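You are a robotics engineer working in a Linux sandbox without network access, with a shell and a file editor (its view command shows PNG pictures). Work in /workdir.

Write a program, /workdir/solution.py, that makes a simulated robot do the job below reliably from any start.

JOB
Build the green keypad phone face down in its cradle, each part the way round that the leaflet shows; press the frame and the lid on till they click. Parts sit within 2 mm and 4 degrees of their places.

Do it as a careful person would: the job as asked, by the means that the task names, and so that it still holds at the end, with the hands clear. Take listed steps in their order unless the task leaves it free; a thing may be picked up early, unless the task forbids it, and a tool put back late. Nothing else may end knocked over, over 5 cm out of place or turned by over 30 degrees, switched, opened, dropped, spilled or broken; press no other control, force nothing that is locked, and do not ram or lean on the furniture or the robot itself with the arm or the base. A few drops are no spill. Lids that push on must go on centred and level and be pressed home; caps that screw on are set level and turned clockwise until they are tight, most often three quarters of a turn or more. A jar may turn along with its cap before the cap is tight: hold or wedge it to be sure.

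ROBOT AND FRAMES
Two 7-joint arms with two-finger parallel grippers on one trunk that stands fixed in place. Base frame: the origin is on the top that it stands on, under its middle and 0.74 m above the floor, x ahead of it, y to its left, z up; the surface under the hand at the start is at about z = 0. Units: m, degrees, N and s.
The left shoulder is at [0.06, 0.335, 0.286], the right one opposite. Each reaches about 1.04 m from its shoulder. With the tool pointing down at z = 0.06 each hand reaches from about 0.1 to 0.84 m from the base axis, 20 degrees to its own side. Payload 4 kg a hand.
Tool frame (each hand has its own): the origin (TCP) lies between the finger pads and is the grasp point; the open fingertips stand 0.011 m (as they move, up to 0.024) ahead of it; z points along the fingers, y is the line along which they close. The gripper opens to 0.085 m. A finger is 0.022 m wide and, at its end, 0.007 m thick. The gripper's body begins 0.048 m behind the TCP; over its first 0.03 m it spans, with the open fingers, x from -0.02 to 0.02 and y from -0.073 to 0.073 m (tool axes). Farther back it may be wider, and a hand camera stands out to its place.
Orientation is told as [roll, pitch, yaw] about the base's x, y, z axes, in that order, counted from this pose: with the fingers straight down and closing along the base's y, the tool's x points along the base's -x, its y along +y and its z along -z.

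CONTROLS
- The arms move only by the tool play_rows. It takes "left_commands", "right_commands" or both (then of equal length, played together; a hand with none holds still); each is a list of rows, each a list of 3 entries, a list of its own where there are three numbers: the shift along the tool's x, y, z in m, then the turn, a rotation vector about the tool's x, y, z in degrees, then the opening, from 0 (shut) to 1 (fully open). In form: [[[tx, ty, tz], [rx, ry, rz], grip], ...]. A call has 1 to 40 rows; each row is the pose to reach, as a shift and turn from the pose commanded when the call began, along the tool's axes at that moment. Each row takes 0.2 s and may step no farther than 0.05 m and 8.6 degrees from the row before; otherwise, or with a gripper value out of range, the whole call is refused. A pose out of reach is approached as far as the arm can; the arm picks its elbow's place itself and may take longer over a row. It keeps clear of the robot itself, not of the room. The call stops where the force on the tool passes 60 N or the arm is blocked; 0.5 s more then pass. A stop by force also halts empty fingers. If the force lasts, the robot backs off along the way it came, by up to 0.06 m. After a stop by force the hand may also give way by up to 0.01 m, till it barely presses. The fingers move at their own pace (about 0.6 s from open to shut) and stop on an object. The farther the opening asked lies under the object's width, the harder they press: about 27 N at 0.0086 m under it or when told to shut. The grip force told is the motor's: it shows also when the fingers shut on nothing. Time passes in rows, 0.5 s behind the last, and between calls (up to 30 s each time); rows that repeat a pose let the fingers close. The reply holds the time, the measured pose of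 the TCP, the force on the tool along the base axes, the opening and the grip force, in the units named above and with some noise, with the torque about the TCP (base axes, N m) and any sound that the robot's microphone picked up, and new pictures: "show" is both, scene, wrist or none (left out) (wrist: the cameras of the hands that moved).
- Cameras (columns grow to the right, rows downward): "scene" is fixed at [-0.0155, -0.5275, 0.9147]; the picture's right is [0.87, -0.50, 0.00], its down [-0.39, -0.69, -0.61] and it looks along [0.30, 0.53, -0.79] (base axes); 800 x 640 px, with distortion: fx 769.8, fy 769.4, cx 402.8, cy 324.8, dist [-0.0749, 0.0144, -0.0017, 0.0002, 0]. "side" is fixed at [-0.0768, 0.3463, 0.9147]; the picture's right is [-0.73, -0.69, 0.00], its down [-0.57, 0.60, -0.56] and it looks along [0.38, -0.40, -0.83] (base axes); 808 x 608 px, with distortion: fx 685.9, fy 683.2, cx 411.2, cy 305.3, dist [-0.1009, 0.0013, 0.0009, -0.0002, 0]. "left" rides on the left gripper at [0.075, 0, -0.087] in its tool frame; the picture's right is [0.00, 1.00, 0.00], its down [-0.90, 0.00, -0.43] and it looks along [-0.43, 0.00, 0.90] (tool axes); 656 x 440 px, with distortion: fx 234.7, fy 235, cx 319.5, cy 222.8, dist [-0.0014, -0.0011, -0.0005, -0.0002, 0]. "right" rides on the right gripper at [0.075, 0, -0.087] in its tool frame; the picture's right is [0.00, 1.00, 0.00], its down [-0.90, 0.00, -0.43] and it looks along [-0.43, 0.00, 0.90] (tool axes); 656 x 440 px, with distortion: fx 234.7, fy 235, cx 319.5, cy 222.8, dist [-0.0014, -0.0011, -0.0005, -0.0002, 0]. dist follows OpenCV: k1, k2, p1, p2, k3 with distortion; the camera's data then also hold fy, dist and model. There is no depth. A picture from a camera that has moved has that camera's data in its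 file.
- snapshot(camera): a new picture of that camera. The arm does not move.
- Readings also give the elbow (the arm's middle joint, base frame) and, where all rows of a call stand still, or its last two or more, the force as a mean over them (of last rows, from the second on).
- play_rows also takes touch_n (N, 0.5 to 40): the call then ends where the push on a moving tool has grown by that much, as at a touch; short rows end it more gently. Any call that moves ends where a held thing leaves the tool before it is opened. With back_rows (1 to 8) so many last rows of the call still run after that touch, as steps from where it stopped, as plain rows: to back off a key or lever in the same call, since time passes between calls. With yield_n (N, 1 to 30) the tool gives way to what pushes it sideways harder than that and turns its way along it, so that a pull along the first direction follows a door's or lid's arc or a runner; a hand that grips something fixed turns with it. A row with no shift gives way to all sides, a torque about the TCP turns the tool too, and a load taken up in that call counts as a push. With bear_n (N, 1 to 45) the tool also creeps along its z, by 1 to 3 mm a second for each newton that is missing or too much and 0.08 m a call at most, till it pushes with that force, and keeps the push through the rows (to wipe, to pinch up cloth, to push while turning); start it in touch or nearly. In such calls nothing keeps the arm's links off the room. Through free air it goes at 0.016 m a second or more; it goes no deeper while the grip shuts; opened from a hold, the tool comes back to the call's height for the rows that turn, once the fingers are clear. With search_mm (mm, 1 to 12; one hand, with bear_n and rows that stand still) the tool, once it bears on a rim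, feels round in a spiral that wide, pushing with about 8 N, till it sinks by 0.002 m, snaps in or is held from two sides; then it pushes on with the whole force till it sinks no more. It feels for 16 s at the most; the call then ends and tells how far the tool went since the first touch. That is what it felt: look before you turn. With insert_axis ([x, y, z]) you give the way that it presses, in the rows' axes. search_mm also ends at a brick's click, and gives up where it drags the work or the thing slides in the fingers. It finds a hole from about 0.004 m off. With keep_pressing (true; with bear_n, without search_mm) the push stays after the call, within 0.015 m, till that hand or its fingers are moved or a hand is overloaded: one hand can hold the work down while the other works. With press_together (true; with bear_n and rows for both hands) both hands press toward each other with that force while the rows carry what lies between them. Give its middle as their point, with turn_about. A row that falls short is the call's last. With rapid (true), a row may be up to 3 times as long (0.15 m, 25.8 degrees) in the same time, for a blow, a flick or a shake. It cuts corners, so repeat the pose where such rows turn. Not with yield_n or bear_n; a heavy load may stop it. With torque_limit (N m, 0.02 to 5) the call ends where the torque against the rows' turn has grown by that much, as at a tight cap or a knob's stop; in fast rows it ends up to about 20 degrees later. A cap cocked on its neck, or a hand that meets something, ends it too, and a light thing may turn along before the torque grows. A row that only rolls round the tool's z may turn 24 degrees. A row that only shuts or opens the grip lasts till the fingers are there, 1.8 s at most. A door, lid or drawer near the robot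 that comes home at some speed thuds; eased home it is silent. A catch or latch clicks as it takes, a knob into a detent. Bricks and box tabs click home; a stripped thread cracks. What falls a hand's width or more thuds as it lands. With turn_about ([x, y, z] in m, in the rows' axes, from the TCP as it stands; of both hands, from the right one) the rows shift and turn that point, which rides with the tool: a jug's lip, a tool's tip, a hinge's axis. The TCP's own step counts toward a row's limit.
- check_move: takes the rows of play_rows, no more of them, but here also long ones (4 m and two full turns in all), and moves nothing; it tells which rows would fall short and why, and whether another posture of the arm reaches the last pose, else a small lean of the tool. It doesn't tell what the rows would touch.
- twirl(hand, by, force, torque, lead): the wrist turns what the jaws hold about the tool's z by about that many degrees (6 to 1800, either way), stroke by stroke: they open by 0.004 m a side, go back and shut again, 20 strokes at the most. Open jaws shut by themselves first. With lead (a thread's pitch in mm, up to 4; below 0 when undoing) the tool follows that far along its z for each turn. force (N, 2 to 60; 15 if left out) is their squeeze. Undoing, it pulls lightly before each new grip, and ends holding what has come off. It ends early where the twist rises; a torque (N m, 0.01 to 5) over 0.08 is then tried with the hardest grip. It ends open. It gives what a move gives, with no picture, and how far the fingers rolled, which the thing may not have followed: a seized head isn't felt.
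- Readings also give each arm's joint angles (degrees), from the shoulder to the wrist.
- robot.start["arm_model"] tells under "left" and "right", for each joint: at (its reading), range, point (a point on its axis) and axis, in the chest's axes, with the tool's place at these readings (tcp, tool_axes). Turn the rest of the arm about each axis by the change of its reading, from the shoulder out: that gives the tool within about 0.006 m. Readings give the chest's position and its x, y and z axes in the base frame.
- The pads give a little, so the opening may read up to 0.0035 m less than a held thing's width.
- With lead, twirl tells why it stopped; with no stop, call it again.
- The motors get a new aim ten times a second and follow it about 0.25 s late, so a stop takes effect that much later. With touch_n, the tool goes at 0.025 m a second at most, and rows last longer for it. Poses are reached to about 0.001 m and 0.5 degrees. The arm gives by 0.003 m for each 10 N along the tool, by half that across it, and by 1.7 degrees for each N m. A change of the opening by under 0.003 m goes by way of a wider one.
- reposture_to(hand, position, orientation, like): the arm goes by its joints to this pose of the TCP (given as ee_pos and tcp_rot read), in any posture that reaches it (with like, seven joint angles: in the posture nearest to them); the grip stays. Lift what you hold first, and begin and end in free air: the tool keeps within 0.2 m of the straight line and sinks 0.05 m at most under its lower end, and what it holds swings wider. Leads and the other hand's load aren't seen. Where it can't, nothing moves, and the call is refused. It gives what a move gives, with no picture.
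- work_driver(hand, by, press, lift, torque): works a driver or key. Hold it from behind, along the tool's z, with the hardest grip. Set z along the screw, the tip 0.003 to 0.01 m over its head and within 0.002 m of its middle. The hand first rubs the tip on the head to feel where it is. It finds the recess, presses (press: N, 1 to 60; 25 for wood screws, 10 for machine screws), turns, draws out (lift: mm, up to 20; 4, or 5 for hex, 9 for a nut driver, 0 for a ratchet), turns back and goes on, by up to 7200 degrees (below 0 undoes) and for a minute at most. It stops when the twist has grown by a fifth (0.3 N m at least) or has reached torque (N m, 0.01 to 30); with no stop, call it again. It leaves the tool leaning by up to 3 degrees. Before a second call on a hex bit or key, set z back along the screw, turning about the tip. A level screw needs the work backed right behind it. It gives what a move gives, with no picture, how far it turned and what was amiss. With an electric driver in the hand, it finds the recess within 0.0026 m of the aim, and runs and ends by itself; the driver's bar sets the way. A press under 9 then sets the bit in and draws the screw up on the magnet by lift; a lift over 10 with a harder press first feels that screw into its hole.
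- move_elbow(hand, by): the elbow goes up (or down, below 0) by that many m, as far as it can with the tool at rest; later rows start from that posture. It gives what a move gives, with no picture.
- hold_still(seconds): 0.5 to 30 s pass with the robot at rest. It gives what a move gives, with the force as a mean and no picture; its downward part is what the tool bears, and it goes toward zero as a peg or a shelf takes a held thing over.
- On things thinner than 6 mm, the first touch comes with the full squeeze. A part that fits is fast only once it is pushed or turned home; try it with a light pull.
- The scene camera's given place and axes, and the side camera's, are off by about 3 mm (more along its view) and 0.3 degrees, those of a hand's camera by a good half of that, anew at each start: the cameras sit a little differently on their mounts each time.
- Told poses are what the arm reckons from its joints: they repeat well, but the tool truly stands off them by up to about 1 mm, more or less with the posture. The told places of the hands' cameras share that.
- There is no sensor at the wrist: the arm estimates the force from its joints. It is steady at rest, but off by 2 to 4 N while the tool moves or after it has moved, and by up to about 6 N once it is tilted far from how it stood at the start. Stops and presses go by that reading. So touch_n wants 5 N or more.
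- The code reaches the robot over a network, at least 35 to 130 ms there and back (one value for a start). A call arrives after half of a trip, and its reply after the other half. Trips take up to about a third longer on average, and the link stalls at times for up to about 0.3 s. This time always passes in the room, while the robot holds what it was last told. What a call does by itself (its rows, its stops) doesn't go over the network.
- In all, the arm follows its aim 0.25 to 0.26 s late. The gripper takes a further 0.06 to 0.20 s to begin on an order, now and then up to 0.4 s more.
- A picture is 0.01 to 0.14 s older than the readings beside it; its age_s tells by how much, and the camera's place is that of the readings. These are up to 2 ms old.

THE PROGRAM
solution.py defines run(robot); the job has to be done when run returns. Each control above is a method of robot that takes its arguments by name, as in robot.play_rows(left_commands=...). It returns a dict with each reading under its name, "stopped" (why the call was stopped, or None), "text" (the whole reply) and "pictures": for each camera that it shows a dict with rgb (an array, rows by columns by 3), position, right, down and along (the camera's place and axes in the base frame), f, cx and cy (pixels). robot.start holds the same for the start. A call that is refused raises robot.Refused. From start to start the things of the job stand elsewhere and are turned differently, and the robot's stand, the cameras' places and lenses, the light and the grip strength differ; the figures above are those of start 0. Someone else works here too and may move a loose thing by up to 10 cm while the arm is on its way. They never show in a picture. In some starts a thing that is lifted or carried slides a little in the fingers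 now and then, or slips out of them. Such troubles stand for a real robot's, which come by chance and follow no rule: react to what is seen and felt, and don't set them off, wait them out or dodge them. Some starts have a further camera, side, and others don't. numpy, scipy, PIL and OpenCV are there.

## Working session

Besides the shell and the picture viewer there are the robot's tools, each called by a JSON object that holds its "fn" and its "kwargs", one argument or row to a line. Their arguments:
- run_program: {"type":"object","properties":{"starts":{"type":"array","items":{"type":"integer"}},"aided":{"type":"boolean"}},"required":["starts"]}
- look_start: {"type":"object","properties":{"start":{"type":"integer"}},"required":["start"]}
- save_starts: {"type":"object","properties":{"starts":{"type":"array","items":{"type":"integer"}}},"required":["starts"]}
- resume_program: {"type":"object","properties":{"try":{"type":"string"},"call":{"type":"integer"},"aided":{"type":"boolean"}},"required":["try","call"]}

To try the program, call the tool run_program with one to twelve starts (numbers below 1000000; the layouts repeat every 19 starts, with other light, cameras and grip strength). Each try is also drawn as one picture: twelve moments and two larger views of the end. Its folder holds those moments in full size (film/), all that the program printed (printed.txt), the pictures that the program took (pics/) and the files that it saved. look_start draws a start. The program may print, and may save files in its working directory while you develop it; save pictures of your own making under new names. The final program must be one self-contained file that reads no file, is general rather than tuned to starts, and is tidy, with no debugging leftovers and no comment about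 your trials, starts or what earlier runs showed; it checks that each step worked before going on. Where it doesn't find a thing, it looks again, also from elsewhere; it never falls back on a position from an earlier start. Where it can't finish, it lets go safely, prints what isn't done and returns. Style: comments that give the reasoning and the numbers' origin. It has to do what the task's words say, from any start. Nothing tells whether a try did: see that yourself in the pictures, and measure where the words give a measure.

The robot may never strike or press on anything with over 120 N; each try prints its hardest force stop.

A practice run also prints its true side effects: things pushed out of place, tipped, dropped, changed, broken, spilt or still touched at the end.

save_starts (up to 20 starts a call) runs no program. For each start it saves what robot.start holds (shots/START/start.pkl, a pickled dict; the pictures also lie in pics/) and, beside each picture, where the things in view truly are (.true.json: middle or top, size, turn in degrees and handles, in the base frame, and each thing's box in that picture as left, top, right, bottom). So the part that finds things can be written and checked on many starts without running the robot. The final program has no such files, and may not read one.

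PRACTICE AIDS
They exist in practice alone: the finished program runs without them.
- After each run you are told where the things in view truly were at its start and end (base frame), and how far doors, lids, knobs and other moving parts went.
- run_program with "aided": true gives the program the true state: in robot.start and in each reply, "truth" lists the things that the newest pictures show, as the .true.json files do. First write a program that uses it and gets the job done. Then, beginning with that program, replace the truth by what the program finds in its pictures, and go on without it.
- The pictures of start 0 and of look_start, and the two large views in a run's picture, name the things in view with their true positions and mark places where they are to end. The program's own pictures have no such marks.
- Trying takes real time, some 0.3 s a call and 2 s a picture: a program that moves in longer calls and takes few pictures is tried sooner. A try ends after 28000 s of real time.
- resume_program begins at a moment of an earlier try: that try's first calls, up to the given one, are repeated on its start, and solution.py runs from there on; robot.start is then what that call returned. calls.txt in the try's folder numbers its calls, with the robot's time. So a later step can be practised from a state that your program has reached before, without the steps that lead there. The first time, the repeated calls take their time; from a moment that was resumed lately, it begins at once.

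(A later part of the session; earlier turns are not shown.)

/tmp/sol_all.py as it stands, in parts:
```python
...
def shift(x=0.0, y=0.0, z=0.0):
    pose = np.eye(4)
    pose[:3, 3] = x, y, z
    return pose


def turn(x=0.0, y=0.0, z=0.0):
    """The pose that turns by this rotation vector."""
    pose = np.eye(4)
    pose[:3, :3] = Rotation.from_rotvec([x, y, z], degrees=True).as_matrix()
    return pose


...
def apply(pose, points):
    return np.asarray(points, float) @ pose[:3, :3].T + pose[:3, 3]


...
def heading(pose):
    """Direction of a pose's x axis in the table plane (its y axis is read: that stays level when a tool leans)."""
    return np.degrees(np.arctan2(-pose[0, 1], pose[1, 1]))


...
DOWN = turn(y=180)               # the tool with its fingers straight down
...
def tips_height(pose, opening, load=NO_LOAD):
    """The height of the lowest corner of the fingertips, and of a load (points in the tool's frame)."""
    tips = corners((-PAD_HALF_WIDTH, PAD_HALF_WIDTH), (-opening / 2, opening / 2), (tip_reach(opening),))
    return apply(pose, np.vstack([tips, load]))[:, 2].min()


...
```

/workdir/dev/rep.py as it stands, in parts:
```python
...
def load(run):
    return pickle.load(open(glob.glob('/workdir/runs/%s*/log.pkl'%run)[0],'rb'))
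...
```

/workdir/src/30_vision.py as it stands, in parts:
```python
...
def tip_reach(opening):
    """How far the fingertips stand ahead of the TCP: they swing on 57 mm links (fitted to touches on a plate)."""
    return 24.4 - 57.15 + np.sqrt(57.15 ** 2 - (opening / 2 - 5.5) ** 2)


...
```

{"fn": "run_program", "kwargs": {
  "starts": [700,701,703,705,706,707],
  "aided": true
}}

```text
start 700: the program ran to its end; ended at 716 s after 589 calls; force stops 0; side effects: none; picture: runs/046_start700/film.png
truly, at the start (base frame, m): front shell middle [0.356, 0.241, 0.019], turned -103.0 degrees; rubber keypad middle [0.235, 0.269, 0.017], turned -103.0 degrees; small display middle [0.213, 0.177, 0.017], turned -103.0 degrees; earpiece middle [0.2, -0.183, 0.017], turned -100.0 degrees; logic board middle [0.335, 0.149, 0.017], turned -103.0 degrees; round loudspeaker middle [0.244, -0.191, 0.018], turned -100.0 degrees; square camera middle [0.235, -0.246, 0.018], turned -100.0 degrees; vibration motor middle [0.191, -0.238, 0.018], turned -100.0 degrees; slim battery middle [0.23, -0.125, 0.018], turned -100.0 degrees; middle frame middle [0.366, -0.148, 0.014], turned -71.0 degrees; battery lid middle [0.336, -0.345, 0.009], turned -64.0 degrees; keypad phone leaflet middle [0.563, 0.072, 0.133], turned -92.0 degrees; rear parts board middle [0.299, -0.196, 0.008], turned -100.0 degrees; front parts board middle [0.302, 0.205, 0.008], turned -103.0 degrees
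truly, at the end (base frame, m): front shell middle [0.3, 0.03, 0.016], turned -90.0 degrees; rubber keypad middle [0.235, 0.269, 0.017], turned -103.0 degrees; small display middle [0.213, 0.177, 0.017], turned -103.0 degrees; earpiece middle [0.328, 0.019, 0.015], turned -145.0 degrees; logic board middle [0.335, 0.149, 0.017], turned -103.0 degrees; round loudspeaker middle [0.245, -0.191, 0.018], turned -100.0 degrees; square camera middle [0.235, -0.246, 0.018], turned -100.0 degrees; vibration motor middle [0.191, -0.238, 0.018], turned -100.0 degrees; slim battery middle [0.23, -0.125, 0.018], turned -100.0 degrees; middle frame middle [0.369, -0.147, 0.014], turned -70.0 degrees; battery lid middle [0.336, -0.345, 0.009], turned -64.0 degrees; pink phone body middle [0.19, -0.665, 0.019], turned -90.0 degrees; front parts board middle [0.302, 0.205, 0.008], turned -103.0 degrees; black rubber pad middle [0.09, -0.665, 0.018], turned -90.0 degrees; phone parts board middle [0.19, -0.665, 0.008], turned -90.0 degrees; rear parts board middle [0.3, -0.196, 0.008], turned -100.0 degrees
lies [-4. 13.  3.] -155.0 169 [0.013, 0.02]
The earpiece does not lie face up.
    [0.338, 0.026, 0.015] -148.0 180 [0.013, 0.017]
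Trying again: the fingers missed the tumbled earpiece.
The earpiece does not lie face up.
    [0.337, 0.028, 0.015] -142.0 180 [0.013, 0.017]
Trying again: the fingers missed the tumbled earpiece.
The earpiece does not lie face up.
    [0.334, 0.026, 0.015] -141.0 180 [0.013, 0.017]
Trying again: the fingers missed the tumbled earpiece.
The earpiece does not lie face up.
    [0.33, 0.022, 0.015] -142.0 180 [0.013, 0.017]
Trying again: the fingers missed the tumbled earpiece.
    [0.328, 0.021, 0.015] -142.0 180 [0.014, 0.017]
Trying again: the fingers met something on the way down to the earpiece.
    [0.328, 0.021, 0.015] -142.0 180 [0.014, 0.017]
Trying again: the fingers met something on the way down to the earpiece.
The earpiece leaves no room for the fingers.
    [0.328, 0.021, 0.015] -142.0 180 [0.014, 0.017]
Trying again: the fingers met something on the way down to the earpiece.
    [0.328, 0.021, 0.015] -142.0 180 [0.014, 0.017]
Trying again: the fingers met something on the way down to the earpiece.
The earpiece leaves no room for the fingers.
The earpiece does not lie face up.
    [0.328, 0.02, 0.015] -142.0 180 [0.013, 0.017]
Trying again: the fingers missed the tumbled earpiece.
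The earpiece does not lie face up.
    [0.328, 0.02, 0.015] -145.0 180 [0.013, 0.017]
Trying again: the fingers missed the tumbled earpiece.
Not done: the earpiece could not be put in. Not in place: earpiece, display, keypad, logic board, middle frame, vibration motor, square camera, loudspeaker, battery, lid
calls 589 t 716.1 MB 345

start 701: the program ran to its end; ended at 194 s after 167 calls; force stops 0; side effects: none; picture: runs/046_start701/film.png
truly, at the start (base frame, m): front shell middle [0.303, 0.298, 0.019], turned -97.0 degrees; rubber keypad middle [0.179, 0.313, 0.017], turned -97.0 degrees; small display middle [0.168, 0.22, 0.017], turned -97.0 degrees; earpiece middle [0.162, -0.056, 0.017], turned -102.0 degrees; logic board middle [0.292, 0.205, 0.017], turned -97.0 degrees; round loudspeaker middle [0.206, -0.066, 0.018], turned -102.0 degrees; square camera middle [0.194, -0.121, 0.018], turned -102.0 degrees; vibration motor middle [0.15, -0.111, 0.018], turned -102.0 degrees; slim battery middle [0.195, 0.0, 0.018], turned -102.0 degrees; middle frame middle [0.289, -0.062, 0.014], turned -21.0 degrees; battery lid middle [0.278, -0.295, 0.004], turned 97.0 degrees; keypad phone leaflet middle [0.594, 0.16, 0.133], turned -84.0 degrees; camera leaflet middle [0.609, 0.7, 0.133], turned -90.0 degrees; red scrap tray middle [0.31, 0.545, 0.011], turned -90.0 degrees; rear parts board middle [0.261, -0.074, 0.008], turned -102.0 degrees; camera bracket middle [0.397, 0.7, 0.024], turned -90.0 degrees
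truly, at the end (base frame, m): front shell middle [0.35, 0.08, 0.016], turned -90.0 degrees; rubber keypad middle [0.179, 0.313, 0.017], turned -97.0 degrees; small display middle [0.168, 0.22, 0.017], turned -97.0 degrees; earpiece middle [0.405, 0.081, 0.015], turned -89.0 degrees; logic board middle [0.292, 0.205, 0.017], turned -97.0 degrees; round loudspeaker middle [0.206, -0.066, 0.018], turned -102.0 degrees; square camera middle [0.194, -0.121, 0.018], turned -102.0 degrees; vibration motor middle [0.15, -0.111, 0.018], turned -102.0 degrees; slim battery middle [0.195, 0.0, 0.018], turned -102.0 degrees; middle frame middle [0.289, -0.062, 0.014], turned -21.0 degrees; battery lid middle [0.278, -0.295, 0.004], turned 97.0 degrees; rear parts board middle [0.261, -0.074, 0.008], turned -102.0 degrees; keypad phone leaflet middle [0.594, 0.16, 0.133], turned -84.0 degrees; orange phone cover middle [0.35, 0.7, 0.031], turned -90.0 degrees; camera rest middle [0.3, 0.84, 0.008], turned -90.0 degrees; front parts board middle [0.253, 0.257, 0.008], turned -97.0 degrees
lies [-7. -0.  3.] -74.0 13 [0.013, 0.02]
    [0.406, 0.073, 0.018] -76.0 25 [0.013, 0.022]
Trying again: the fingers closed to 7.3 mm on the earpiece.
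END [0.405, 0.081, 0.015] -89.0 0 [0.014, 0.017]
Not done: experiment over. Not in place: display, keypad, logic board, middle frame, vibration motor, square camera, loudspeaker, battery, lid
calls 167 t 194.1 MB 308

start 703: the program ran to its end; ended at 641 s after 465 calls; force stops 0; side effects: none; picture: runs/046_start703/film.png
truly, at the start (base frame, m): front shell middle [0.342, 0.24, 0.019], turned -83.0 degrees; rubber keypad middle [0.218, 0.224, 0.017], turned -83.0 degrees; small display middle [0.23, 0.13, 0.017], turned -83.0 degrees; earpiece middle [0.262, -0.206, 0.017], turned -93.0 degrees; logic board middle [0.354, 0.146, 0.017], turned -83.0 degrees; round loudspeaker middle [0.307, -0.208, 0.018], turned -93.0 degrees; square camera middle [0.303, -0.264, 0.018], turned -93.0 degrees; vibration motor middle [0.259, -0.262, 0.018], turned -93.0 degrees; slim battery middle [0.286, -0.145, 0.018], turned -93.0 degrees; middle frame middle [0.179, -0.001, 0.006], turned -51.0 degrees; battery lid middle [0.428, -0.349, 0.009], turned -139.0 degrees; rear parts board middle [0.362, -0.208, 0.008], turned -93.0 degrees; front parts board middle [0.303, 0.187, 0.008], turned -83.0 degrees; keypad phone leaflet middle [0.611, 0.026, 0.133], turned -90.0 degrees
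truly, at the end (base frame, m): front shell middle [0.35, -0.02, 0.016], turned -90.0 degrees; rubber keypad middle [0.218, 0.224, 0.017], turned -83.0 degrees; small display middle [0.23, 0.13, 0.017], turned -83.0 degrees; earpiece middle [0.334, 0.043, 0.002], turned -32.0 degrees; logic board middle [0.354, 0.146, 0.017], turned -83.0 degrees; round loudspeaker middle [0.307, -0.208, 0.018], turned -93.0 degrees; square camera middle [0.303, -0.264, 0.018], turned -93.0 degrees; vibration motor middle [0.259, -0.262, 0.018], turned -93.0 degrees; slim battery middle [0.286, -0.145, 0.018], turned -93.0 degrees; middle frame middle [0.179, -0.001, 0.006], turned -51.0 degrees; battery lid middle [0.428, -0.349, 0.009], turned -139.0 degrees; front parts board middle [0.303, 0.187, 0.008], turned -83.0 degrees; black rubber pad middle [0.14, -0.715, 0.018], turned -90.0 degrees; pink phone body middle [0.24, -0.715, 0.019], turned -90.0 degrees; phone parts board middle [0.24, -0.715, 0.008], turned -90.0 degrees; keypad phone leaflet middle [0.611, 0.026, 0.133], turned -90.0 degrees
lies [ 7. 22.  2.] -88.0 180 [0.014, 0.017]
The earpiece does not lie face up.
    [0.384, -0.011, 0.015] -89.0 180 [0.013, 0.017]
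Trying again: the fingers missed the tumbled earpiece.
The earpiece does not lie face up.
    [0.383, -0.01, 0.015] -89.0 180 [0.013, 0.017]
Trying again: the fingers missed the tumbled earpiece.
The earpiece does not lie face up.
    [0.383, -0.012, 0.015] -90.0 180 [0.013, 0.017]
Trying again: the fingers missed the tumbled earpiece.
The earpiece does not lie face up.
The earpiece does not lie face up.
    [0.347, 0.056, 0.002] -42.0 180 [0.0, 0.003]
Trying again: the fingers missed the tumbled earpiece.
The earpiece does not lie face up.
    [0.346, 0.053, 0.002] -48.0 180 [0.0, 0.003]
Trying again: the fingers missed the tumbled earpiece.
The earpiece does not lie face up.
    [0.34, 0.048, 0.002] -73.0 180 [0.0, 0.003]
Trying again: the fingers missed the tumbled earpiece.
The earpiece does not lie face up.
The earpiece leaves no room for the fingers.
The earpiece does not lie face up.
The earpiece does not lie face up.
    [0.347, 0.057, 0.002] -47.0 180 [0.0, 0.003]
Trying again: the fingers missed the tumbled earpiece.
The earpiece does not lie face up.
    [0.346, 0.051, 0.002] -60.0 180 [0.0, 0.003]
Trying again: the fingers missed the tumbled earpiece.
The earpiece does not lie face up.
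    [0.338, 0.046, 0.002] -39.0 180 [0.0, 0.003]
Trying again: the fingers missed the tumbled earpiece.
The earpiece does not lie face up.
    [0.334, 0.043, 0.002] -32.0 180 [0.0, 0.003]
Trying again: the fingers missed the tumbled earpiece.
Not done: the earpiece could not be put in. Not in place: earpiece, display, keypad, logic board, middle frame, vibration motor, square camera, loudspeaker, battery, lid
calls 465 t 640.7 MB 309

start 705: the program ran to its end; ended at 184 s after 163 calls; force stops 0; side effects: none; picture: runs/046_start705/film.png
truly, at the start (base frame, m): front shell middle [0.328, 0.336, 0.019], turned -69.0 degrees; rubber keypad middle [0.212, 0.291, 0.017], turned -69.0 degrees; small display middle [0.246, 0.203, 0.017], turned -69.0 degrees; earpiece middle [0.235, -0.17, 0.017], turned -71.0 degrees; logic board middle [0.362, 0.249, 0.017], turned -69.0 degrees; round loudspeaker middle [0.277, -0.156, 0.018], turned -71.0 degrees; square camera middle [0.295, -0.209, 0.018], turned -71.0 degrees; vibration motor middle [0.253, -0.223, 0.018], turned -71.0 degrees; slim battery middle [0.234, -0.105, 0.018], turned -71.0 degrees; middle frame middle [0.173, 0.051, 0.006], turned -94.0 degrees; battery lid middle [0.294, -0.302, 0.009], turned 164.0 degrees; keypad phone leaflet middle [0.618, 0.204, 0.133], turned -91.0 degrees; rear parts board middle [0.328, -0.135, 0.008], turned -71.0 degrees; front parts board middle [0.303, 0.276, 0.008], turned -69.0 degrees; red scrap tray middle [0.31, 0.545, 0.011], turned -90.0 degrees; camera leaflet middle [0.609, 0.7, 0.133], turned -90.0 degrees
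truly, at the end (base frame, m): front shell middle [0.35, 0.08, 0.016], turned -90.0 degrees; rubber keypad middle [0.212, 0.291, 0.017], turned -69.0 degrees; small display middle [0.246, 0.203, 0.017], turned -69.0 degrees; earpiece middle [0.405, 0.081, 0.015], turned -90.0 degrees; logic board middle [0.362, 0.249, 0.017], turned -69.0 degrees; round loudspeaker middle [0.277, -0.156, 0.018], turned -71.0 degrees; square camera middle [0.295, -0.209, 0.018], turned -71.0 degrees; vibration motor middle [0.253, -0.223, 0.018], turned -71.0 degrees; slim battery middle [0.234, -0.105, 0.018], turned -71.0 degrees; middle frame middle [0.173, 0.051, 0.006], turned -94.0 degrees; battery lid middle [0.294, -0.302, 0.009], turned 164.0 degrees; rear parts board middle [0.328, -0.135, 0.008], turned -71.0 degrees; black rubber pad middle [0.14, -0.615, 0.018], turned -90.0 degrees; pink phone body middle [0.24, -0.615, 0.019], turned -90.0 degrees; phone parts board middle [0.24, -0.615, 0.008], turned -90.0 degrees; press base middle [0.315, -0.82, 0.035], turned -90.0 degrees
lies [-6.  3.  4.] -109.0 6 [0.015, 0.02]
    [0.4, 0.073, 0.018] -109.0 6 [0.015, 0.02]
Trying again: the fingers met something on the way down to the earpiece.
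END [0.405, 0.081, 0.015] -90.0 0 [0.014, 0.017]
Not done: experiment over. Not in place: display, keypad, logic board, middle frame, vibration motor, square camera, loudspeaker, battery, lid
calls 163 t 184.1 MB 308

start 706: the program ran to its end; ended at 185 s after 166 calls; force stops 0; side effects: none; picture: runs/046_start706/film.png
truly, at the start (base frame, m): front shell middle [0.331, 0.298, 0.019], turned -80.0 degrees; rubber keypad middle [0.208, 0.276, 0.017], turned -80.0 degrees; small display middle [0.224, 0.184, 0.017], turned -80.0 degrees; earpiece middle [0.225, -0.113, 0.017], turned -94.0 degrees; logic board middle [0.347, 0.205, 0.017], turned -80.0 degrees; round loudspeaker middle [0.27, -0.116, 0.018], turned -94.0 degrees; square camera middle [0.266, -0.172, 0.018], turned -94.0 degrees; vibration motor middle [0.222, -0.169, 0.018], turned -94.0 degrees; slim battery middle [0.249, -0.053, 0.018], turned -94.0 degrees; middle frame middle [0.407, -0.06, 0.014], turned -64.0 degrees; battery lid middle [0.355, -0.217, 0.012], turned 56.0 degrees; keypad phone leaflet middle [0.617, 0.096, 0.133], turned -87.0 degrees; front parts board middle [0.295, 0.244, 0.008], turned -80.0 degrees; rear parts board middle [0.325, -0.116, 0.008], turned -94.0 degrees; red scrap tray middle [0.31, 0.545, 0.011], turned -90.0 degrees
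truly, at the end (base frame, m): front shell middle [0.35, 0.08, 0.016], turned -90.0 degrees; rubber keypad middle [0.208, 0.276, 0.017], turned -80.0 degrees; small display middle [0.224, 0.184, 0.017], turned -80.0 degrees; earpiece middle [0.404, 0.08, 0.015], turned -90.0 degrees; logic board middle [0.347, 0.205, 0.017], turned -80.0 degrees; round loudspeaker middle [0.27, -0.116, 0.018], turned -94.0 degrees; square camera middle [0.266, -0.172, 0.018], turned -94.0 degrees; vibration motor middle [0.222, -0.169, 0.018], turned -94.0 degrees; slim battery middle [0.249, -0.053, 0.018], turned -94.0 degrees; middle frame middle [0.407, -0.06, 0.014], turned -64.0 degrees; battery lid middle [0.355, -0.217, 0.012], turned 56.0 degrees; rear parts board middle [0.325, -0.116, 0.008], turned -94.0 degrees; black rubber pad middle [0.14, -0.615, 0.018], turned -90.0 degrees; keypad phone leaflet middle [0.617, 0.096, 0.133], turned -87.0 degrees; pink phone body middle [0.24, -0.615, 0.019], turned -90.0 degrees; phone parts board middle [0.24, -0.615, 0.008], turned -90.0 degrees
lies [-7.  3.  3.] -85.0 22 [0.013, 0.021]
    [0.403, 0.073, 0.017] -85.0 25 [0.013, 0.021]
Trying again: the fingers closed to 6.0 mm on the earpiece.
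END [0.404, 0.08, 0.015] -90.0 0 [0.014, 0.017]
Not done: experiment over. Not in place: display, keypad, logic board, middle frame, vibration motor, square camera, loudspeaker, battery, lid
calls 166 t 184.6 MB 310

start 707: the program ran to its end; ended at 856 s after 650 calls; force stops 0; side effects: none; picture: runs/046_start707/film.png
truly, at the start (base frame, m): front shell middle [0.253, 0.177, 0.019], turned -66.0 degrees; rubber keypad middle [0.139, 0.125, 0.017], turned -66.0 degrees; small display middle [0.178, 0.04, 0.017], turned -66.0 degrees; earpiece middle [0.2, -0.259, 0.017], turned -90.0 degrees; logic board middle [0.292, 0.091, 0.017], turned -66.0 degrees; round loudspeaker middle [0.245, -0.259, 0.018], turned -90.0 degrees; square camera middle [0.245, -0.315, 0.018], turned -90.0 degrees; vibration motor middle [0.2, -0.315, 0.018], turned -90.0 degrees; slim battery middle [0.22, -0.197, 0.018], turned -90.0 degrees; middle frame middle [0.378, -0.213, 0.014], turned -81.0 degrees; battery lid middle [0.054, -0.152, 0.004], turned 167.0 degrees; keypad phone leaflet middle [0.572, -0.108, 0.133], turned -90.0 degrees; rear parts board middle [0.3, -0.255, 0.008], turned -90.0 degrees; front parts board middle [0.232, 0.115, 0.008], turned -66.0 degrees
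truly, at the end (base frame, m): front shell middle [0.3, -0.07, 0.016], turned -90.0 degrees; rubber keypad middle [0.139, 0.125, 0.017], turned -66.0 degrees; small display middle [0.178, 0.04, 0.017], turned -66.0 degrees; earpiece middle [0.334, -0.079, 0.015], turned -75.0 degrees; logic board middle [0.292, 0.091, 0.017], turned -66.0 degrees; round loudspeaker middle [0.245, -0.259, 0.018], turned -90.0 degrees; square camera middle [0.245, -0.315, 0.018], turned -90.0 degrees; vibration motor middle [0.2, -0.315, 0.018], turned -90.0 degrees; slim battery middle [0.22, -0.197, 0.018], turned -90.0 degrees; middle frame middle [0.378, -0.213, 0.014], turned -81.0 degrees; battery lid middle [0.054, -0.152, 0.004], turned 167.0 degrees; keypad phone leaflet middle [0.572, -0.108, 0.133], turned -90.0 degrees; pink phone body middle [0.19, -0.765, 0.019], turned -90.0 degrees; black rubber pad middle [0.09, -0.765, 0.018], turned -90.0 degrees; phone parts board middle [0.19, -0.765, 0.008], turned -90.0 degrees; rear parts board middle [0.3, -0.255, 0.008], turned -90.0 degrees
lies [15.  2.  5.] -73.0 115 [0.013, 0.025]
The earpiece does not lie face up.
picked up again 216
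lies [-11.  19.   1.] -78.0 180 [0.014, 0.017]
The earpiece does not lie face up.
    [0.336, -0.081, 0.015] -77.0 180 [0.013, 0.017]
Trying again: the fingers missed the tumbled earpiece.
The earpiece does not lie face up.
    [0.336, -0.081, 0.015] -76.0 180 [0.014, 0.017]
Trying again: the fingers missed the tumbled earpiece.
The earpiece does not lie face up.
    [0.335, -0.077, 0.015] -75.0 180 [0.013, 0.017]
Trying again: the fingers missed the tumbled earpiece.
The earpiece does not lie face up.
    [0.336, -0.078, 0.015] -75.0 180 [0.013, 0.017]
Trying again: the fingers missed the tumbled earpiece.
    [0.334, -0.079, 0.015] -75.0 180 [0.014, 0.017]
Trying again: the fingers met something on the way down to the earpiece.
    [0.334, -0.079, 0.015] -75.0 180 [0.014, 0.017]
Trying again: the earpiece is not to be found.
STOP
END [0.334, -0.079, 0.015] -75.0 180 [0.014, 0.017]
Not done: experiment over. Not in place: earpiece, display, keypad, logic board, middle frame, vibration motor, square camera, loudspeaker, battery, lid
calls 650 t 855.9 MB 365
```

```bash
cd /workdir && cat > dev/o6.py <<'E'
from rep import *
L,V=load(sys.argv[1]); a,b=int(sys.argv[2]),int(sys.argv[3])
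for e in L:
    if not a<=e.get('n',0)<=b: continue
    if e['kind']=='note' and e['tag'] in('outline','grabbed','turned','dragged','measure','closed','ground'):
        t=e['truth']['earpiece']; print(e['n'],e['tag'],'%.2f %.2f'%(e['a'],e['b']),e['pose'][:3,3],'%.0f'%heading(e['pose']),'| true',np.array(t['centre'])*1000,t['yaw'],t['tilt'])
    elif e['kind']=='call' and e['f']=='play_rows' and len(sys.argv)>4:
        s='left' if 'left_commands' in e['kw'] else 'right'; r=e['reply']; roll,pitch,yaw=r[s+'_tcp_rot']
        P=shift(*np.multiply(r[s+'_ee_pos'],1000))@turn(z=yaw)@turn(y=pitch)@turn(x=roll)@DOWN; w=r[s+'_gripper_width']*1000
        if tips_height(P,w)<22: print('    ',e['n'],s[0],'touch' if 'touch_n' in e['kw'] else '     ',apply(P,(0,0,tip_reach(w))),r[s+'_tcp_rot'],'tips %.1f w %.1f sq %.1f'%(tips_height(P,w),w,r[s+'_finger_force']),r[s+'_force'],e['truth'].get('earpiece'))
E
python dev/o6.py 046_start703 100 330 v | cut -c1-210
```

```text
110 measure 0.58 0.37 [419.2 -11.4 11.5] 140 | true [383.0 -12.0 15.0] -88.0 180
110 measure 0.39 0.00 [314.8 -120.0 24.0] 7 | true [383.0 -12.0 15.0] -88.0 180
113 outline 18.00 9.00 [382.6 -10.8 15.4] 180 | true [383.0 -12.0 15.0] -88.0 180
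116 outline 18.00 9.00 [382.6 -10.8 15.4] -0 | true [383.0 -12.0 15.0] -88.0 180
     154 r touch [383.6 -10.6 16.5] [-0.2, -0.2, 179.8] tips 16.4 w 26.5 sq 0.0 [-1.6, -2.0, 2.2] ([0.383, -0.012, 0.017], -88.0, 176, [0.014, 0.019])
     155 r       [383.5 -11.2 16.5] [0.3, -0.4, 179.8] tips 16.4 w 22.4 sq 0.1 [-1.8, -0.7, 1.0] ([0.384, -0.012, 0.015], -88.0, 180, [0.014, 0.017])
     156 r       [383.6 -11.0 16.3] [-0.2, -0.2, 179.8] tips 16.3 w 19.2 sq 0.1 [-1.5, 0.2, -1.0] ([0.384, -0.012, 0.015], -88.0, 180, [0.014, 0.017])
     157 r       [383.6 -11.0 16.3] [-0.2, -0.2, 179.8] tips 16.3 w 15.3 sq 0.0 [-0.7, 0.1, 0.2] ([0.384, -0.011, 0.015], -88.0, 180, [0.013, 0.017])
     158 r       [383.8 -10.8 16.8] [-0.2, -0.2, 179.8] tips 16.7 w 11.2 sq 0.0 [-0.3, -0.2, 1.4] ([0.384, -0.011, 0.015], -89.0, 180, [0.013, 0.017])
     159 r       [383.5 -10.5 16.8] [0.1, -0.2, 179.8] tips 16.8 w 7.1 sq 0.9 [-0.8, -1.5, 3.2] ([0.384, -0.012, 0.015], -89.0, 180, [0.013, 0.017])
     160 r       [383.3 -11.0 16.9] [0.1, -0.2, 179.8] tips 16.8 w 5.6 sq 0.3 [0.4, -0.8, 3.6] ([0.384, -0.011, 0.015], -89.0, 180, [0.013, 0.017])
     161 r       [383.3 -11.0 16.8] [0.1, -0.2, 179.8] tips 16.7 w 0.0 sq 16.2 [0.1, -1.3, 3.3] ([0.384, -0.011, 0.015], -89.0, 180, [0.013, 0.017])
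161 grabbed 0.00 16.20 [382.6 -10.8 15.4] -0 | true [384.0 -11.0 15.0] -89.0 180
     162 r       [383.7 -10.6 16.9] [0.1, -0.1, 179.8] tips 16.8 w 5.2 sq 0.9 [1.4, -0.9, 4.0] ([0.384, -0.01, 0.015], -88.0, 180, [0.013, 0.017])
170 measure 0.62 0.21 [380.7 -7.0 6.5] -62 | true [383.0 -11.0 15.0] -88.0 180
170 measure 0.40 0.00 [356.2 97.7 28.0] 82 | true [383.0 -11.0 15.0] -88.0 180
175 outline 18.00 9.00 [384.1 -10.8 15.4] 180 | true [383.0 -11.0 15.0] -88.0 180
     178 r touch [391.5 -9.5 16.7] [0.0, 0.2, 179.8] tips 16.6 w 25.6 sq 0.1 [-1.5, -1.6, 0.5] ([0.383, -0.011, 0.015], -88.0, 180, [0.014, 0.017])
     179 r       [391.5 -9.2 16.7] [-0.1, 0.2, 179.8] tips 16.6 w 22.8 sq 0.5 [-0.5, -0.5, 0.8] ([0.383, -0.011, 0.015], -88.0, 180, [0.014, 0.017])
     180 r       [391.5 -10.6 16.3] [0.0, 0.2, 179.8] tips 16.3 w 18.8 sq 0.0 [0.2, -0.4, 1.5] ([0.383, -0.011, 0.015], -88.0, 180, [0.014, 0.017])
     181 r       [391.5 -10.5 16.3] [0.0, 0.2, 179.8] tips 16.3 w 15.3 sq 0.2 [0.5, 0.2, -0.3] ([0.383, -0.01, 0.015], -89.0, 180, [0.013, 0.017])
     182 r       [391.7 -10.4 16.7] [0.0, 0.2, 179.8] tips 16.7 w 11.2 sq 0.0 [0.4, 0.1, 0.2] ([0.383, -0.01, 0.015], -89.0, 180, [0.013, 0.017])
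     183 r       [391.2 -10.1 16.9] [0.0, 0.1, 179.8] tips 16.9 w 7.1 sq 0.8 [0.3, -0.8, 2.4] ([0.383, -0.01, 0.015], -89.0, 180, [0.013, 0.017])
     184 r       [391.1 -9.9 16.8] [0.0, 0.0, 179.8] tips 16.8 w 5.2 sq 0.1 [0.3, 0.2, 3.1] ([0.383, -0.01, 0.015], -89.0, 180, [0.013, 0.017])
     185 r       [391.1 -9.9 16.8] [0.0, 0.0, 179.8] tips 16.8 w 0.0 sq 16.3 [0.7, -0.9, 2.7] ([0.383, -0.01, 0.015], -89.0, 180, [0.013, 0.017])
185 grabbed 0.00 16.30 [384.1 -10.8 15.4] -0 | true [383.0 -10.0 15.0] -89.0 180
     186 r       [391.0 -10.1 16.8] [0.0, -0.1, 179.8] tips 16.7 w 6.0 sq 0.1 [0.5, -0.8, 3.6] ([0.383, -0.013, 0.015], -90.0, 180, [0.013, 0.017])
193 measure 0.62 0.23 [387.2 -10.3 22.1] -58 | true [382.0 -13.0 15.0] -90.0 180
193 measure 0.41 0.00 [340.9 99.2 24.0] 82 | true [382.0 -13.0 15.0] -90.0 180
196 outline 18.00 9.00 [383.1 -12.8 15.4] 180 | true [382.0 -13.0 15.0] -90.0 180
     199 r touch [375.8 -12.9 16.2] [0.0, 0.0, 179.8] tips 16.2 w 26.0 sq 0.0 [-1.3, -0.9, 0.4] ([0.382, -0.013, 0.015], -90.0, 180, [0.014, 0.017])
     200 r       [375.8 -12.6 16.2] [0.0, 0.0, 179.9] tips 16.2 w 22.8 sq 0.5 [-0.2, 0.5, -0.2] ([0.382, -0.013, 0.015], -90.0, 180, [0.014, 0.017])
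     201 r       [376.0 -12.1 15.9] [-0.2, 0.1, 179.9] tips 15.9 w 19.2 sq 0.7 [-1.2, 0.2, 2.5] ([0.382, -0.013, 0.015], -90.0, 180, [0.014, 0.017])
     202 r       [375.6 -13.5 16.0] [-0.1, 0.1, 179.9] tips 16.0 w 15.5 sq 0.7 [-1.6, -1.7, 1.6] ([0.382, -0.013, 0.015], -90.0, 180, [0.013, 0.017])
     203 r       [376.2 -13.0 16.7] [-0.3, 0.3, 179.9] tips 16.6 w 11.2 sq 0.6 [-1.6, -1.3, 4.3] ([0.383, -0.012, 0.015], -90.0, 180, [0.013, 0.017])
     204 r       [376.7 -13.0 16.7] [-0.3, 0.4, 179.8] tips 16.6 w 7.6 sq 0.4 [-1.1, -0.5, 4.0] ([0.383, -0.011, 0.015], -90.0, 180, [0.013, 0.017])
     205 r       [376.4 -13.5 16.8] [0.2, 0.3, 179.8] tips 16.7 w 4.8 sq 0.1 [0.2, -0.9, 3.5] ([0.383, -0.011, 0.015], -90.0, 180, [0.013, 0.017])
     206 r       [376.2 -13.6 16.7] [0.1, 0.0, -179.8] tips 16.7 w 0.0 sq 16.3 [-0.1, 0.0, 4.1] ([0.383, -0.012, 0.015], -90.0, 180, [0.013, 0.017])
206 grabbed 0.00 16.30 [383.1 -12.8 15.4] -0 | true [383.0 -12.0 15.0] -90.0 180
     207 r       [376.2 -12.6 16.9] [0.0, 0.2, -179.8] tips 16.8 w 4.8 sq 0.0 [-0.7, 0.0, 4.2] ([0.383, -0.013, 0.015], -90.0, 180, [0.013, 0.017])
214 measure 0.61 0.00 [369.1 0.5 28.0] -0 | true [382.0 -13.0 15.0] -90.0 180
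214 measure 0.39 0.00 [296.1 -112.8 20.0] 15 | true [382.0 -13.0 15.0] -90.0 180
219 outline 18.00 9.00 [382.6 -12.3 15.4] 180 | true [382.0 -13.0 15.0] -90.0 180
     222 r touch [382.5 -12.6 13.9] [-0.2, 0.1, -90.0] tips 13.8 w 16.4 sq 0.0 [-0.6, 0.1, 2.0] ([0.383, -0.013, 0.015], -90.0, 180, [0.014, 0.017])
     223 r       [382.5 -12.6 13.9] [-0.2, 0.1, -90.0] tips 13.9 w 13.6 sq 0.3 [-0.1, -0.1, 0.7] ([0.382, -0.013, 0.015], -90.0, 180, [0.014, 0.017])
     224 r       [382.4 -12.6 13.9] [-0.2, 0.1, -90.0] tips 13.9 w 9.2 sq 0.1 [-0.2, -0.5, 0.4] ([0.382, -0.013, 0.015], -90.0, 180, [0.014, 0.017])
     225 r       [382.4 -12.7 13.9] [-0.2, 0.1, -90.0] tips 13.9 w 8.8 sq 18.1 [-0.4, 0.0, -0.4] ([0.382, -0.013, 0.015], -90.0, 180, [0.013, 0.017])
225 grabbed 8.80 18.10 [382.6 -12.3 15.4] -0 | true [382.0 -13.0 15.0] -90.0 180
     230 r       [349.1 61.1 14.9] [-0.1, 0.0, -45.2] tips 14.9 w 8.8 sq 16.9 [-0.8, 0.6, -1.5] ([0.349, 0.061, 0.016], -45.0, 180, [0.014, 0.018])
     231 r touch [349.4 60.6 0.5] [-0.1, 0.0, -45.2] tips 0.5 w 8.8 sq 16.8 [0.1, -1.5, 1.2] ([0.349, 0.06, 0.002], -45.0, 180, [0.0, 0.003])
     232 r       [349.4 60.5 1.4] [-0.1, 0.0, -45.2] tips 1.4 w 8.8 sq 17.4 [0.2, -0.8, 1.0] ([0.349, 0.06, 0.003], -45.0, 180, [0.001, 0.004])
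     233 r       [349.5 60.6 1.4] [0.0, 0.0, -44.9] tips 1.4 w 13.2 sq 0.0 [-1.1, -0.3, 1.0] ([0.349, 0.061, 0.002], -45.0, 180, [0.0, 0.003])
234 turned 0.00 0.00 [349.3 60.9 0.0] 45 | true [349.0 61.0 2.0] -45.0 180
240 measure 0.61 0.35 [346.8 54.1 0.8] 138 | true [349.0 61.0 2.0] -45.0 180
240 measure 0.33 0.48 [318.1 163.0 0.3] 7 | true [349.0 61.0 2.0] -45.0 180
243 outline 18.00 9.00 [350.4 61.2 0.0] -135 | true [349.0 61.0 2.0] -45.0 180
     257 l touch [347.7 57.1 9.1] [-0.3, 52.1, 44.8] tips 0.4 w 25.6 sq 0.1 [1.4, 0.3, 1.8] ([0.349, 0.061, 0.002], -45.0, 180, [0.0, 0.003])
     258 l       [347.5 57.1 9.1] [-0.2, 52.1, 44.8] tips 0.4 w 22.8 sq 0.1 [0.9, 0.3, 1.6] ([0.349, 0.061, 0.002], -45.0, 180, [0.0, 0.003])
     259 l       [347.4 57.0 9.1] [-0.2, 52.1, 44.9] tips 0.4 w 18.8 sq 0.6 [0.8, 0.2, 1.2] ([0.35, 0.06, 0.002], -45.0, 180, [0.0, 0.003])
     260 l       [347.4 57.0 9.1] [-0.2, 52.1, 44.9] tips 0.4 w 16.0 sq 0.3 [1.3, 0.2, 0.7] ([0.35, 0.059, 0.002], -43.0, 180, [0.0, 0.003])
     261 l       [347.3 57.1 9.1] [-0.2, 52.1, 44.9] tips 0.4 w 12.0 sq 0.1 [1.6, 0.5, 0.7] ([0.347, 0.056, 0.002], -42.0, 180, [0.0, 0.003])
     262 l       [347.3 57.1 9.1] [-0.2, 52.1, 44.9] tips 0.4 w 8.4 sq 0.0 [1.5, 0.4, 0.4] ([0.347, 0.056, 0.002], -42.0, 180, [0.0, 0.003])
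     263 l       [347.4 57.1 9.2] [-0.2, 52.1, 44.9] tips 0.5 w 4.8 sq 0.1 [1.7, 0.5, 0.5] ([0.347, 0.056, 0.002], -42.0, 180, [0.0, 0.003])
     264 l       [347.5 57.2 9.3] [-0.2, 52.1, 44.9] tips 0.6 w 0.0 sq 20.7 [1.6, 0.6, 0.3] ([0.347, 0.056, 0.002], -42.0, 180, [0.0, 0.003])
264 grabbed 0.00 20.70 [350.4 61.2 0.0] 45 | true [347.0 56.0 2.0] -42.0 180
     265 l       [347.4 57.1 9.1] [-0.2, 52.1, 44.9] tips 0.5 w 6.0 sq 0.1 [1.9, 0.9, 0.5] ([0.347, 0.056, 0.002], -42.0, 180, [0.0, 0.003])
273 measure 0.61 0.33 [348.7 55.8 12.5] 131 | true [347.0 56.0 2.0] -42.0 180
273 measure 0.29 0.48 [340.9 146.5 36.0] 97 | true [347.0 56.0 2.0] -42.0 180
276 outline 18.00 9.00 [346.9 57.0 0.0] -135 | true [347.0 56.0 2.0] -42.0 180
279 outline 18.00 9.00 [346.9 57.0 0.0] 45 | true [347.0 56.0 2.0] -42.0 180
     283 l touch [344.0 54.4 9.0] [0.0, 51.9, 45.1] tips 0.3 w 26.5 sq 0.0 [1.5, 0.3, 0.1] ([0.347, 0.056, 0.002], -42.0, 180, [0.0, 0.003])
     284 l       [343.9 54.4 9.0] [0.0, 51.9, 45.0] tips 0.3 w 21.6 sq 0.3 [1.4, 0.0, -0.2] ([0.347, 0.056, 0.002], -42.0, 180, [0.0, 0.003])
     285 l       [343.8 54.3 8.9] [0.0, 51.9, 45.0] tips 0.3 w 18.8 sq 0.3 [1.2, 0.3, -0.2] ([0.347, 0.056, 0.002], -42.0, 180, [0.0, 0.003])
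     286 l       [343.7 54.2 9.0] [0.0, 51.9, 45.0] tips 0.3 w 14.8 sq 0.2 [1.4, 0.3, -0.6] ([0.346, 0.055, 0.002], -48.0, 180, [0.0, 0.003])
     287 l       [343.8 54.2 8.9] [0.0, 51.9, 45.0] tips 0.3 w 11.6 sq 0.0 [1.5, 0.8, -0.8] ([0.346, 0.054, 0.002], -48.0, 180, [0.0, 0.003])
     288 l       [343.8 54.3 9.0] [0.0, 51.9, 45.0] tips 0.3 w 7.6 sq 0.2 [1.5, 0.8, -1.4] ([0.346, 0.053, 0.002], -48.0, 180, [0.0, 0.003])
     289 l       [343.9 54.3 9.0] [0.0, 51.9, 45.0] tips 0.3 w 4.8 sq 0.1 [1.6, 0.8, -1.2] ([0.346, 0.053, 0.002], -48.0, 180, [0.0, 0.003])
     290 l       [344.0 54.5 9.0] [0.0, 51.9, 45.0] tips 0.4 w 0.0 sq 21.5 [1.2, 0.8, -1.4] ([0.346, 0.053, 0.002], -48.0, 180, [0.0, 0.003])
290 grabbed 0.00 21.50 [346.9 57.0 0.0] 45 | true [346.0 53.0 2.0] -48.0 180
     291 l       [343.9 54.4 9.0] [0.0, 51.9, 45.0] tips 0.3 w 6.0 sq 0.0 [1.6, 0.9, -1.0] ([0.346, 0.053, 0.002], -48.0, 180, [0.0, 0.003])
299 measure 0.61 0.32 [344.4 49.5 6.6] 131 | true [346.0 53.0 2.0] -48.0 180
299 measure 0.36 0.45 [322.6 160.7 9.2] 12 | true [346.0 53.0 2.0] -48.0 180
302 outline 18.00 9.00 [345.4 54.2 0.0] -135 | true [346.0 53.0 2.0] -48.0 180
     306 l touch [342.0 50.7 9.1] [0.3, 52.2, 45.2] tips 0.3 w 26.5 sq 0.0 [1.5, 0.0, 0.4] ([0.346, 0.053, 0.002], -48.0, 180, [0.0, 0.003])
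     307 l       [341.8 50.5 9.0] [0.2, 52.2, 45.2] tips 0.3 w 22.4 sq 0.3 [1.4, -0.4, 0.0] ([0.346, 0.053, 0.002], -48.0, 180, [0.0, 0.003])
     308 l       [341.8 50.5 9.0] [0.2, 52.2, 45.2] tips 0.3 w 19.2 sq 0.2 [1.5, -0.4, 0.3] ([0.346, 0.053, 0.002], -48.0, 180, [0.0, 0.003])
     309 l       [341.9 50.4 9.0] [0.2, 52.2, 45.2] tips 0.3 w 17.2 sq 2.5 [1.4, -0.4, -0.1] ([0.345, 0.053, 0.002], -50.0, 180, [0.0, 0.003])
     310 l       [341.9 50.5 9.0] [0.2, 52.2, 45.2] tips 0.3 w 10.8 sq 0.0 [1.3, -0.3, -0.1] ([0.34, 0.048, 0.002], -73.0, 180, [0.0, 0.003])
     311 l       [341.9 50.5 9.0] [0.2, 52.2, 45.2] tips 0.3 w 9.2 sq 0.1 [1.2, -0.3, -0.4] ([0.34, 0.048, 0.002], -73.0, 180, [0.0, 0.003])
     312 l       [341.9 50.5 9.0] [0.2, 52.2, 45.2] tips 0.3 w 5.2 sq 0.0 [1.3, -0.1, -0.6] ([0.34, 0.048, 0.002], -73.0, 180, [0.0, 0.003])
     313 l       [342.0 50.6 9.1] [0.2, 52.2, 45.2] tips 0.4 w 0.0 sq 19.6 [1.2, -0.3, -0.6] ([0.34, 0.048, 0.002], -73.0, 180, [0.0, 0.003])
313 grabbed 0.00 19.60 [345.4 54.2 0.0] 45 | true [340.0 48.0 2.0] -73.0 180
     314 l       [341.9 50.6 9.0] [0.2, 52.2, 45.2] tips 0.3 w 6.0 sq 0.0 [1.3, -0.2, -0.3] ([0.34, 0.048, 0.002], -73.0, 180, [0.0, 0.003])
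322 measure 0.60 0.05 [337.1 47.6 2.7] 155 | true [340.0 48.0 2.0] -73.0 180
322 measure 0.34 0.40 [337.7 144.2 34.3] 98 | true [340.0 48.0 2.0] -73.0 180
325 outline 18.00 9.00 [340.1 49.6 0.0] -165 | true [340.0 48.0 2.0] -73.0 180
328 outline 18.00 9.00 [340.1 49.6 0.0] 15 | true [340.0 48.0 2.0] -73.0 180
```

```bash
cd /workdir && python dev/o6.py 046_start700 190 600 | cut -c1-150 | awk '$2!="measure" || $4>0.55'; echo; python dev/o6.py 046_start707 330 700 | cut -c1-150 | awk '$2!="measure" || $4>0.55'
```

```text
198 outline 18.00 9.00 [332.0 25.9 15.9] -53 | true [333.0 25.0 15.0] -144.0 180
208 grabbed 0.00 32.00 [332.0 25.9 15.9] 127 | true [334.0 26.0 15.0] -141.0 180
220 outline 18.00 9.00 [331.4 24.2 15.9] -53 | true [333.0 24.0 15.0] -141.0 180
231 grabbed 0.00 0.70 [331.4 24.2 15.9] 127 | true [330.0 22.0 15.0] -142.0 180
244 outline 18.00 9.00 [326.7 21.2 15.9] -53 | true [328.0 21.0 15.0] -142.0 180
248 outline 18.00 9.00 [327.1 21.6 15.9] 127 | true [328.0 21.0 15.0] -142.0 180
287 measure 0.27 0.60 [241.1 -243.0 26.3] 85 | true [328.0 21.0 15.0] -142.0 180
297 measure 0.51 0.64 [241.3 -143.7 17.9] -7 | true [328.0 21.0 15.0] -142.0 180
297 measure 0.25 0.71 [367.8 -164.6 20.3] -65 | true [328.0 21.0 15.0] -142.0 180
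303 measure 0.51 0.79 [372.2 -157.2 11.5] -70 | true [328.0 21.0 15.0] -142.0 180
324 outline 18.00 9.00 [329.5 20.5 15.9] 127 | true [328.0 21.0 15.0] -142.0 180
327 outline 18.00 9.00 [329.2 20.9 15.9] -53 | true [328.0 21.0 15.0] -142.0 180
362 measure 0.28 0.95 [371.3 -155.7 11.9] 111 | true [328.0 21.0 15.0] -142.0 180
370 measure 0.48 0.85 [370.5 -155.6 12.3] 107 | true [328.0 21.0 15.0] -142.0 180
377 ground 4.20 0.00 [370.2 -155.5 12.3] 107 | true [328.0 21.0 15.0] -142.0 180
385 measure 0.52 0.95 [372.2 -155.6 11.1] 109 | true [328.0 21.0 15.0] -142.0 180
391 ground 5.70 0.00 [372.7 -155.7 11.1] 109 | true [328.0 21.0 15.0] -142.0 180
399 measure 0.49 0.88 [372.9 -155.3 11.4] 110 | true [328.0 21.0 15.0] -142.0 180
403 dragged 15.00 0.00 [387.9 -155.3 11.4] 110 | true [328.0 21.0 15.0] -142.0 180
412 measure 0.52 0.95 [373.1 -155.7 10.7] 112 | true [328.0 21.0 15.0] -142.0 180
418 measure 0.52 0.93 [373.1 -155.2 11.9] 116 | true [328.0 21.0 15.0] -142.0 180
424 ground 5.08 0.00 [372.9 -155.1 11.9] 116 | true [328.0 21.0 15.0] -142.0 180
432 measure 0.50 0.95 [373.4 -155.2 11.7] 110 | true [328.0 21.0 15.0] -142.0 180
438 ground 5.08 0.00 [373.4 -155.3 11.7] 110 | true [328.0 21.0 15.0] -142.0 180
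446 measure 0.51 0.96 [373.6 -155.0 11.8] 111 | true [328.0 21.0 15.0] -142.0 180
450 dragged 15.00 0.00 [381.1 -142.0 11.8] 111 | true [328.0 21.0 15.0] -142.0 180
459 measure 0.43 0.90 [373.7 -154.8 11.9] 113 | true [328.0 21.0 15.0] -142.0 180
465 measure 0.55 0.87 [373.8 -155.7 10.2] 109 | true [328.0 21.0 15.0] -142.0 180
507 measure 0.50 0.87 [375.7 -155.4 10.6] -69 | true [328.0 21.0 15.0] -142.0 180
526 measure 0.53 0.73 [377.5 -162.4 18.9] 18 | true [328.0 21.0 15.0] -142.0 180
550 outline 18.00 9.00 [329.5 20.5 15.9] 127 | true [328.0 21.0 15.0] -142.0 180
553 outline 18.00 9.00 [329.2 20.9 15.9] -53 | true [328.0 21.0 15.0] -142.0 180
564 grabbed 0.00 32.00 [329.2 20.9 15.9] 127 | true [328.0 20.0 15.0] -142.0 180
572 measure 0.63 0.69 [328.2 10.5 12.9] -165 | true [327.0 20.0 15.0] -144.0 180
575 outline 18.00 9.00 [326.6 20.2 15.9] -60 | true [327.0 20.0 15.0] -144.0 180
585 grabbed 0.00 32.60 [326.6 20.2 15.9] 120 | true [328.0 20.0 15.0] -145.0 180

371 measure 0.22 0.92 [381.3 -222.5 10.9] 98 | true [334.0 -79.0 15.0] -75.0 180
377 measure 0.40 0.77 [381.5 -222.5 11.5] 105 | true [334.0 -79.0 15.0] -75.0 180
383 ground 5.74 0.00 [381.3 -222.7 11.5] 105 | true [334.0 -79.0 15.0] -75.0 180
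391 measure 0.37 0.71 [381.6 -223.0 11.8] 100 | true [334.0 -79.0 15.0] -75.0 180
391 measure 0.31 0.74 [377.8 -209.5 -9.4] -81 | true [334.0 -79.0 15.0] -75.0 180
397 measure 0.42 0.75 [381.6 -222.7 11.5] -82 | true [334.0 -79.0 15.0] -75.0 180
440 measure 0.30 0.81 [381.8 -222.6 11.0] 104 | true [334.0 -79.0 15.0] -75.0 180
446 measure 0.45 0.75 [381.5 -223.5 10.0] 104 | true [334.0 -79.0 15.0] -75.0 180
456 measure 0.42 0.69 [389.8 -226.4 22.5] 102 | true [334.0 -79.0 15.0] -75.0 180
456 measure 0.33 0.64 [388.1 -226.0 19.3] -48 | true [334.0 -79.0 15.0] -75.0 180
474 measure 0.54 0.56 [230.0 -207.3 7.1] -178 | true [334.0 -79.0 15.0] -75.0 180
474 measure 0.38 0.64 [243.0 -319.7 0.4] 89 | true [334.0 -79.0 15.0] -75.0 180
486 outline 18.00 9.00 [333.2 -78.0 15.8] -165 | true [334.0 -79.0 15.0] -75.0 180
489 outline 18.00 9.00 [333.3 -78.4 15.8] 15 | true [334.0 -79.0 15.0] -75.0 180
526 outline 18.00 9.00 [333.3 -79.3 15.8] 15 | true [334.0 -79.0 15.0] -75.0 180
529 outline 18.00 9.00 [334.6 -78.4 15.8] -158 | true [334.0 -79.0 15.0] -75.0 180
543 measure 0.32 0.57 [252.3 -309.0 35.2] -3 | true [334.0 -79.0 15.0] -75.0 180
552 measure 0.31 0.60 [248.8 -314.1 18.8] 89 | true [334.0 -79.0 15.0] -75.0 180
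564 outline 18.00 9.00 [333.2 -78.5 15.8] -165 | true [334.0 -79.0 15.0] -75.0 180
567 outline 18.00 9.00 [333.0 -78.0 15.8] 15 | true [334.0 -79.0 15.0] -75.0 180
643 outline 18.00 9.00 [333.2 -78.5 15.8] -158 | true [334.0 -79.0 15.0] -75.0 180
646 outline 18.00 9.00 [333.2 -78.5 15.8] 15 | true [334.0 -79.0 15.0] -75.0 180
```

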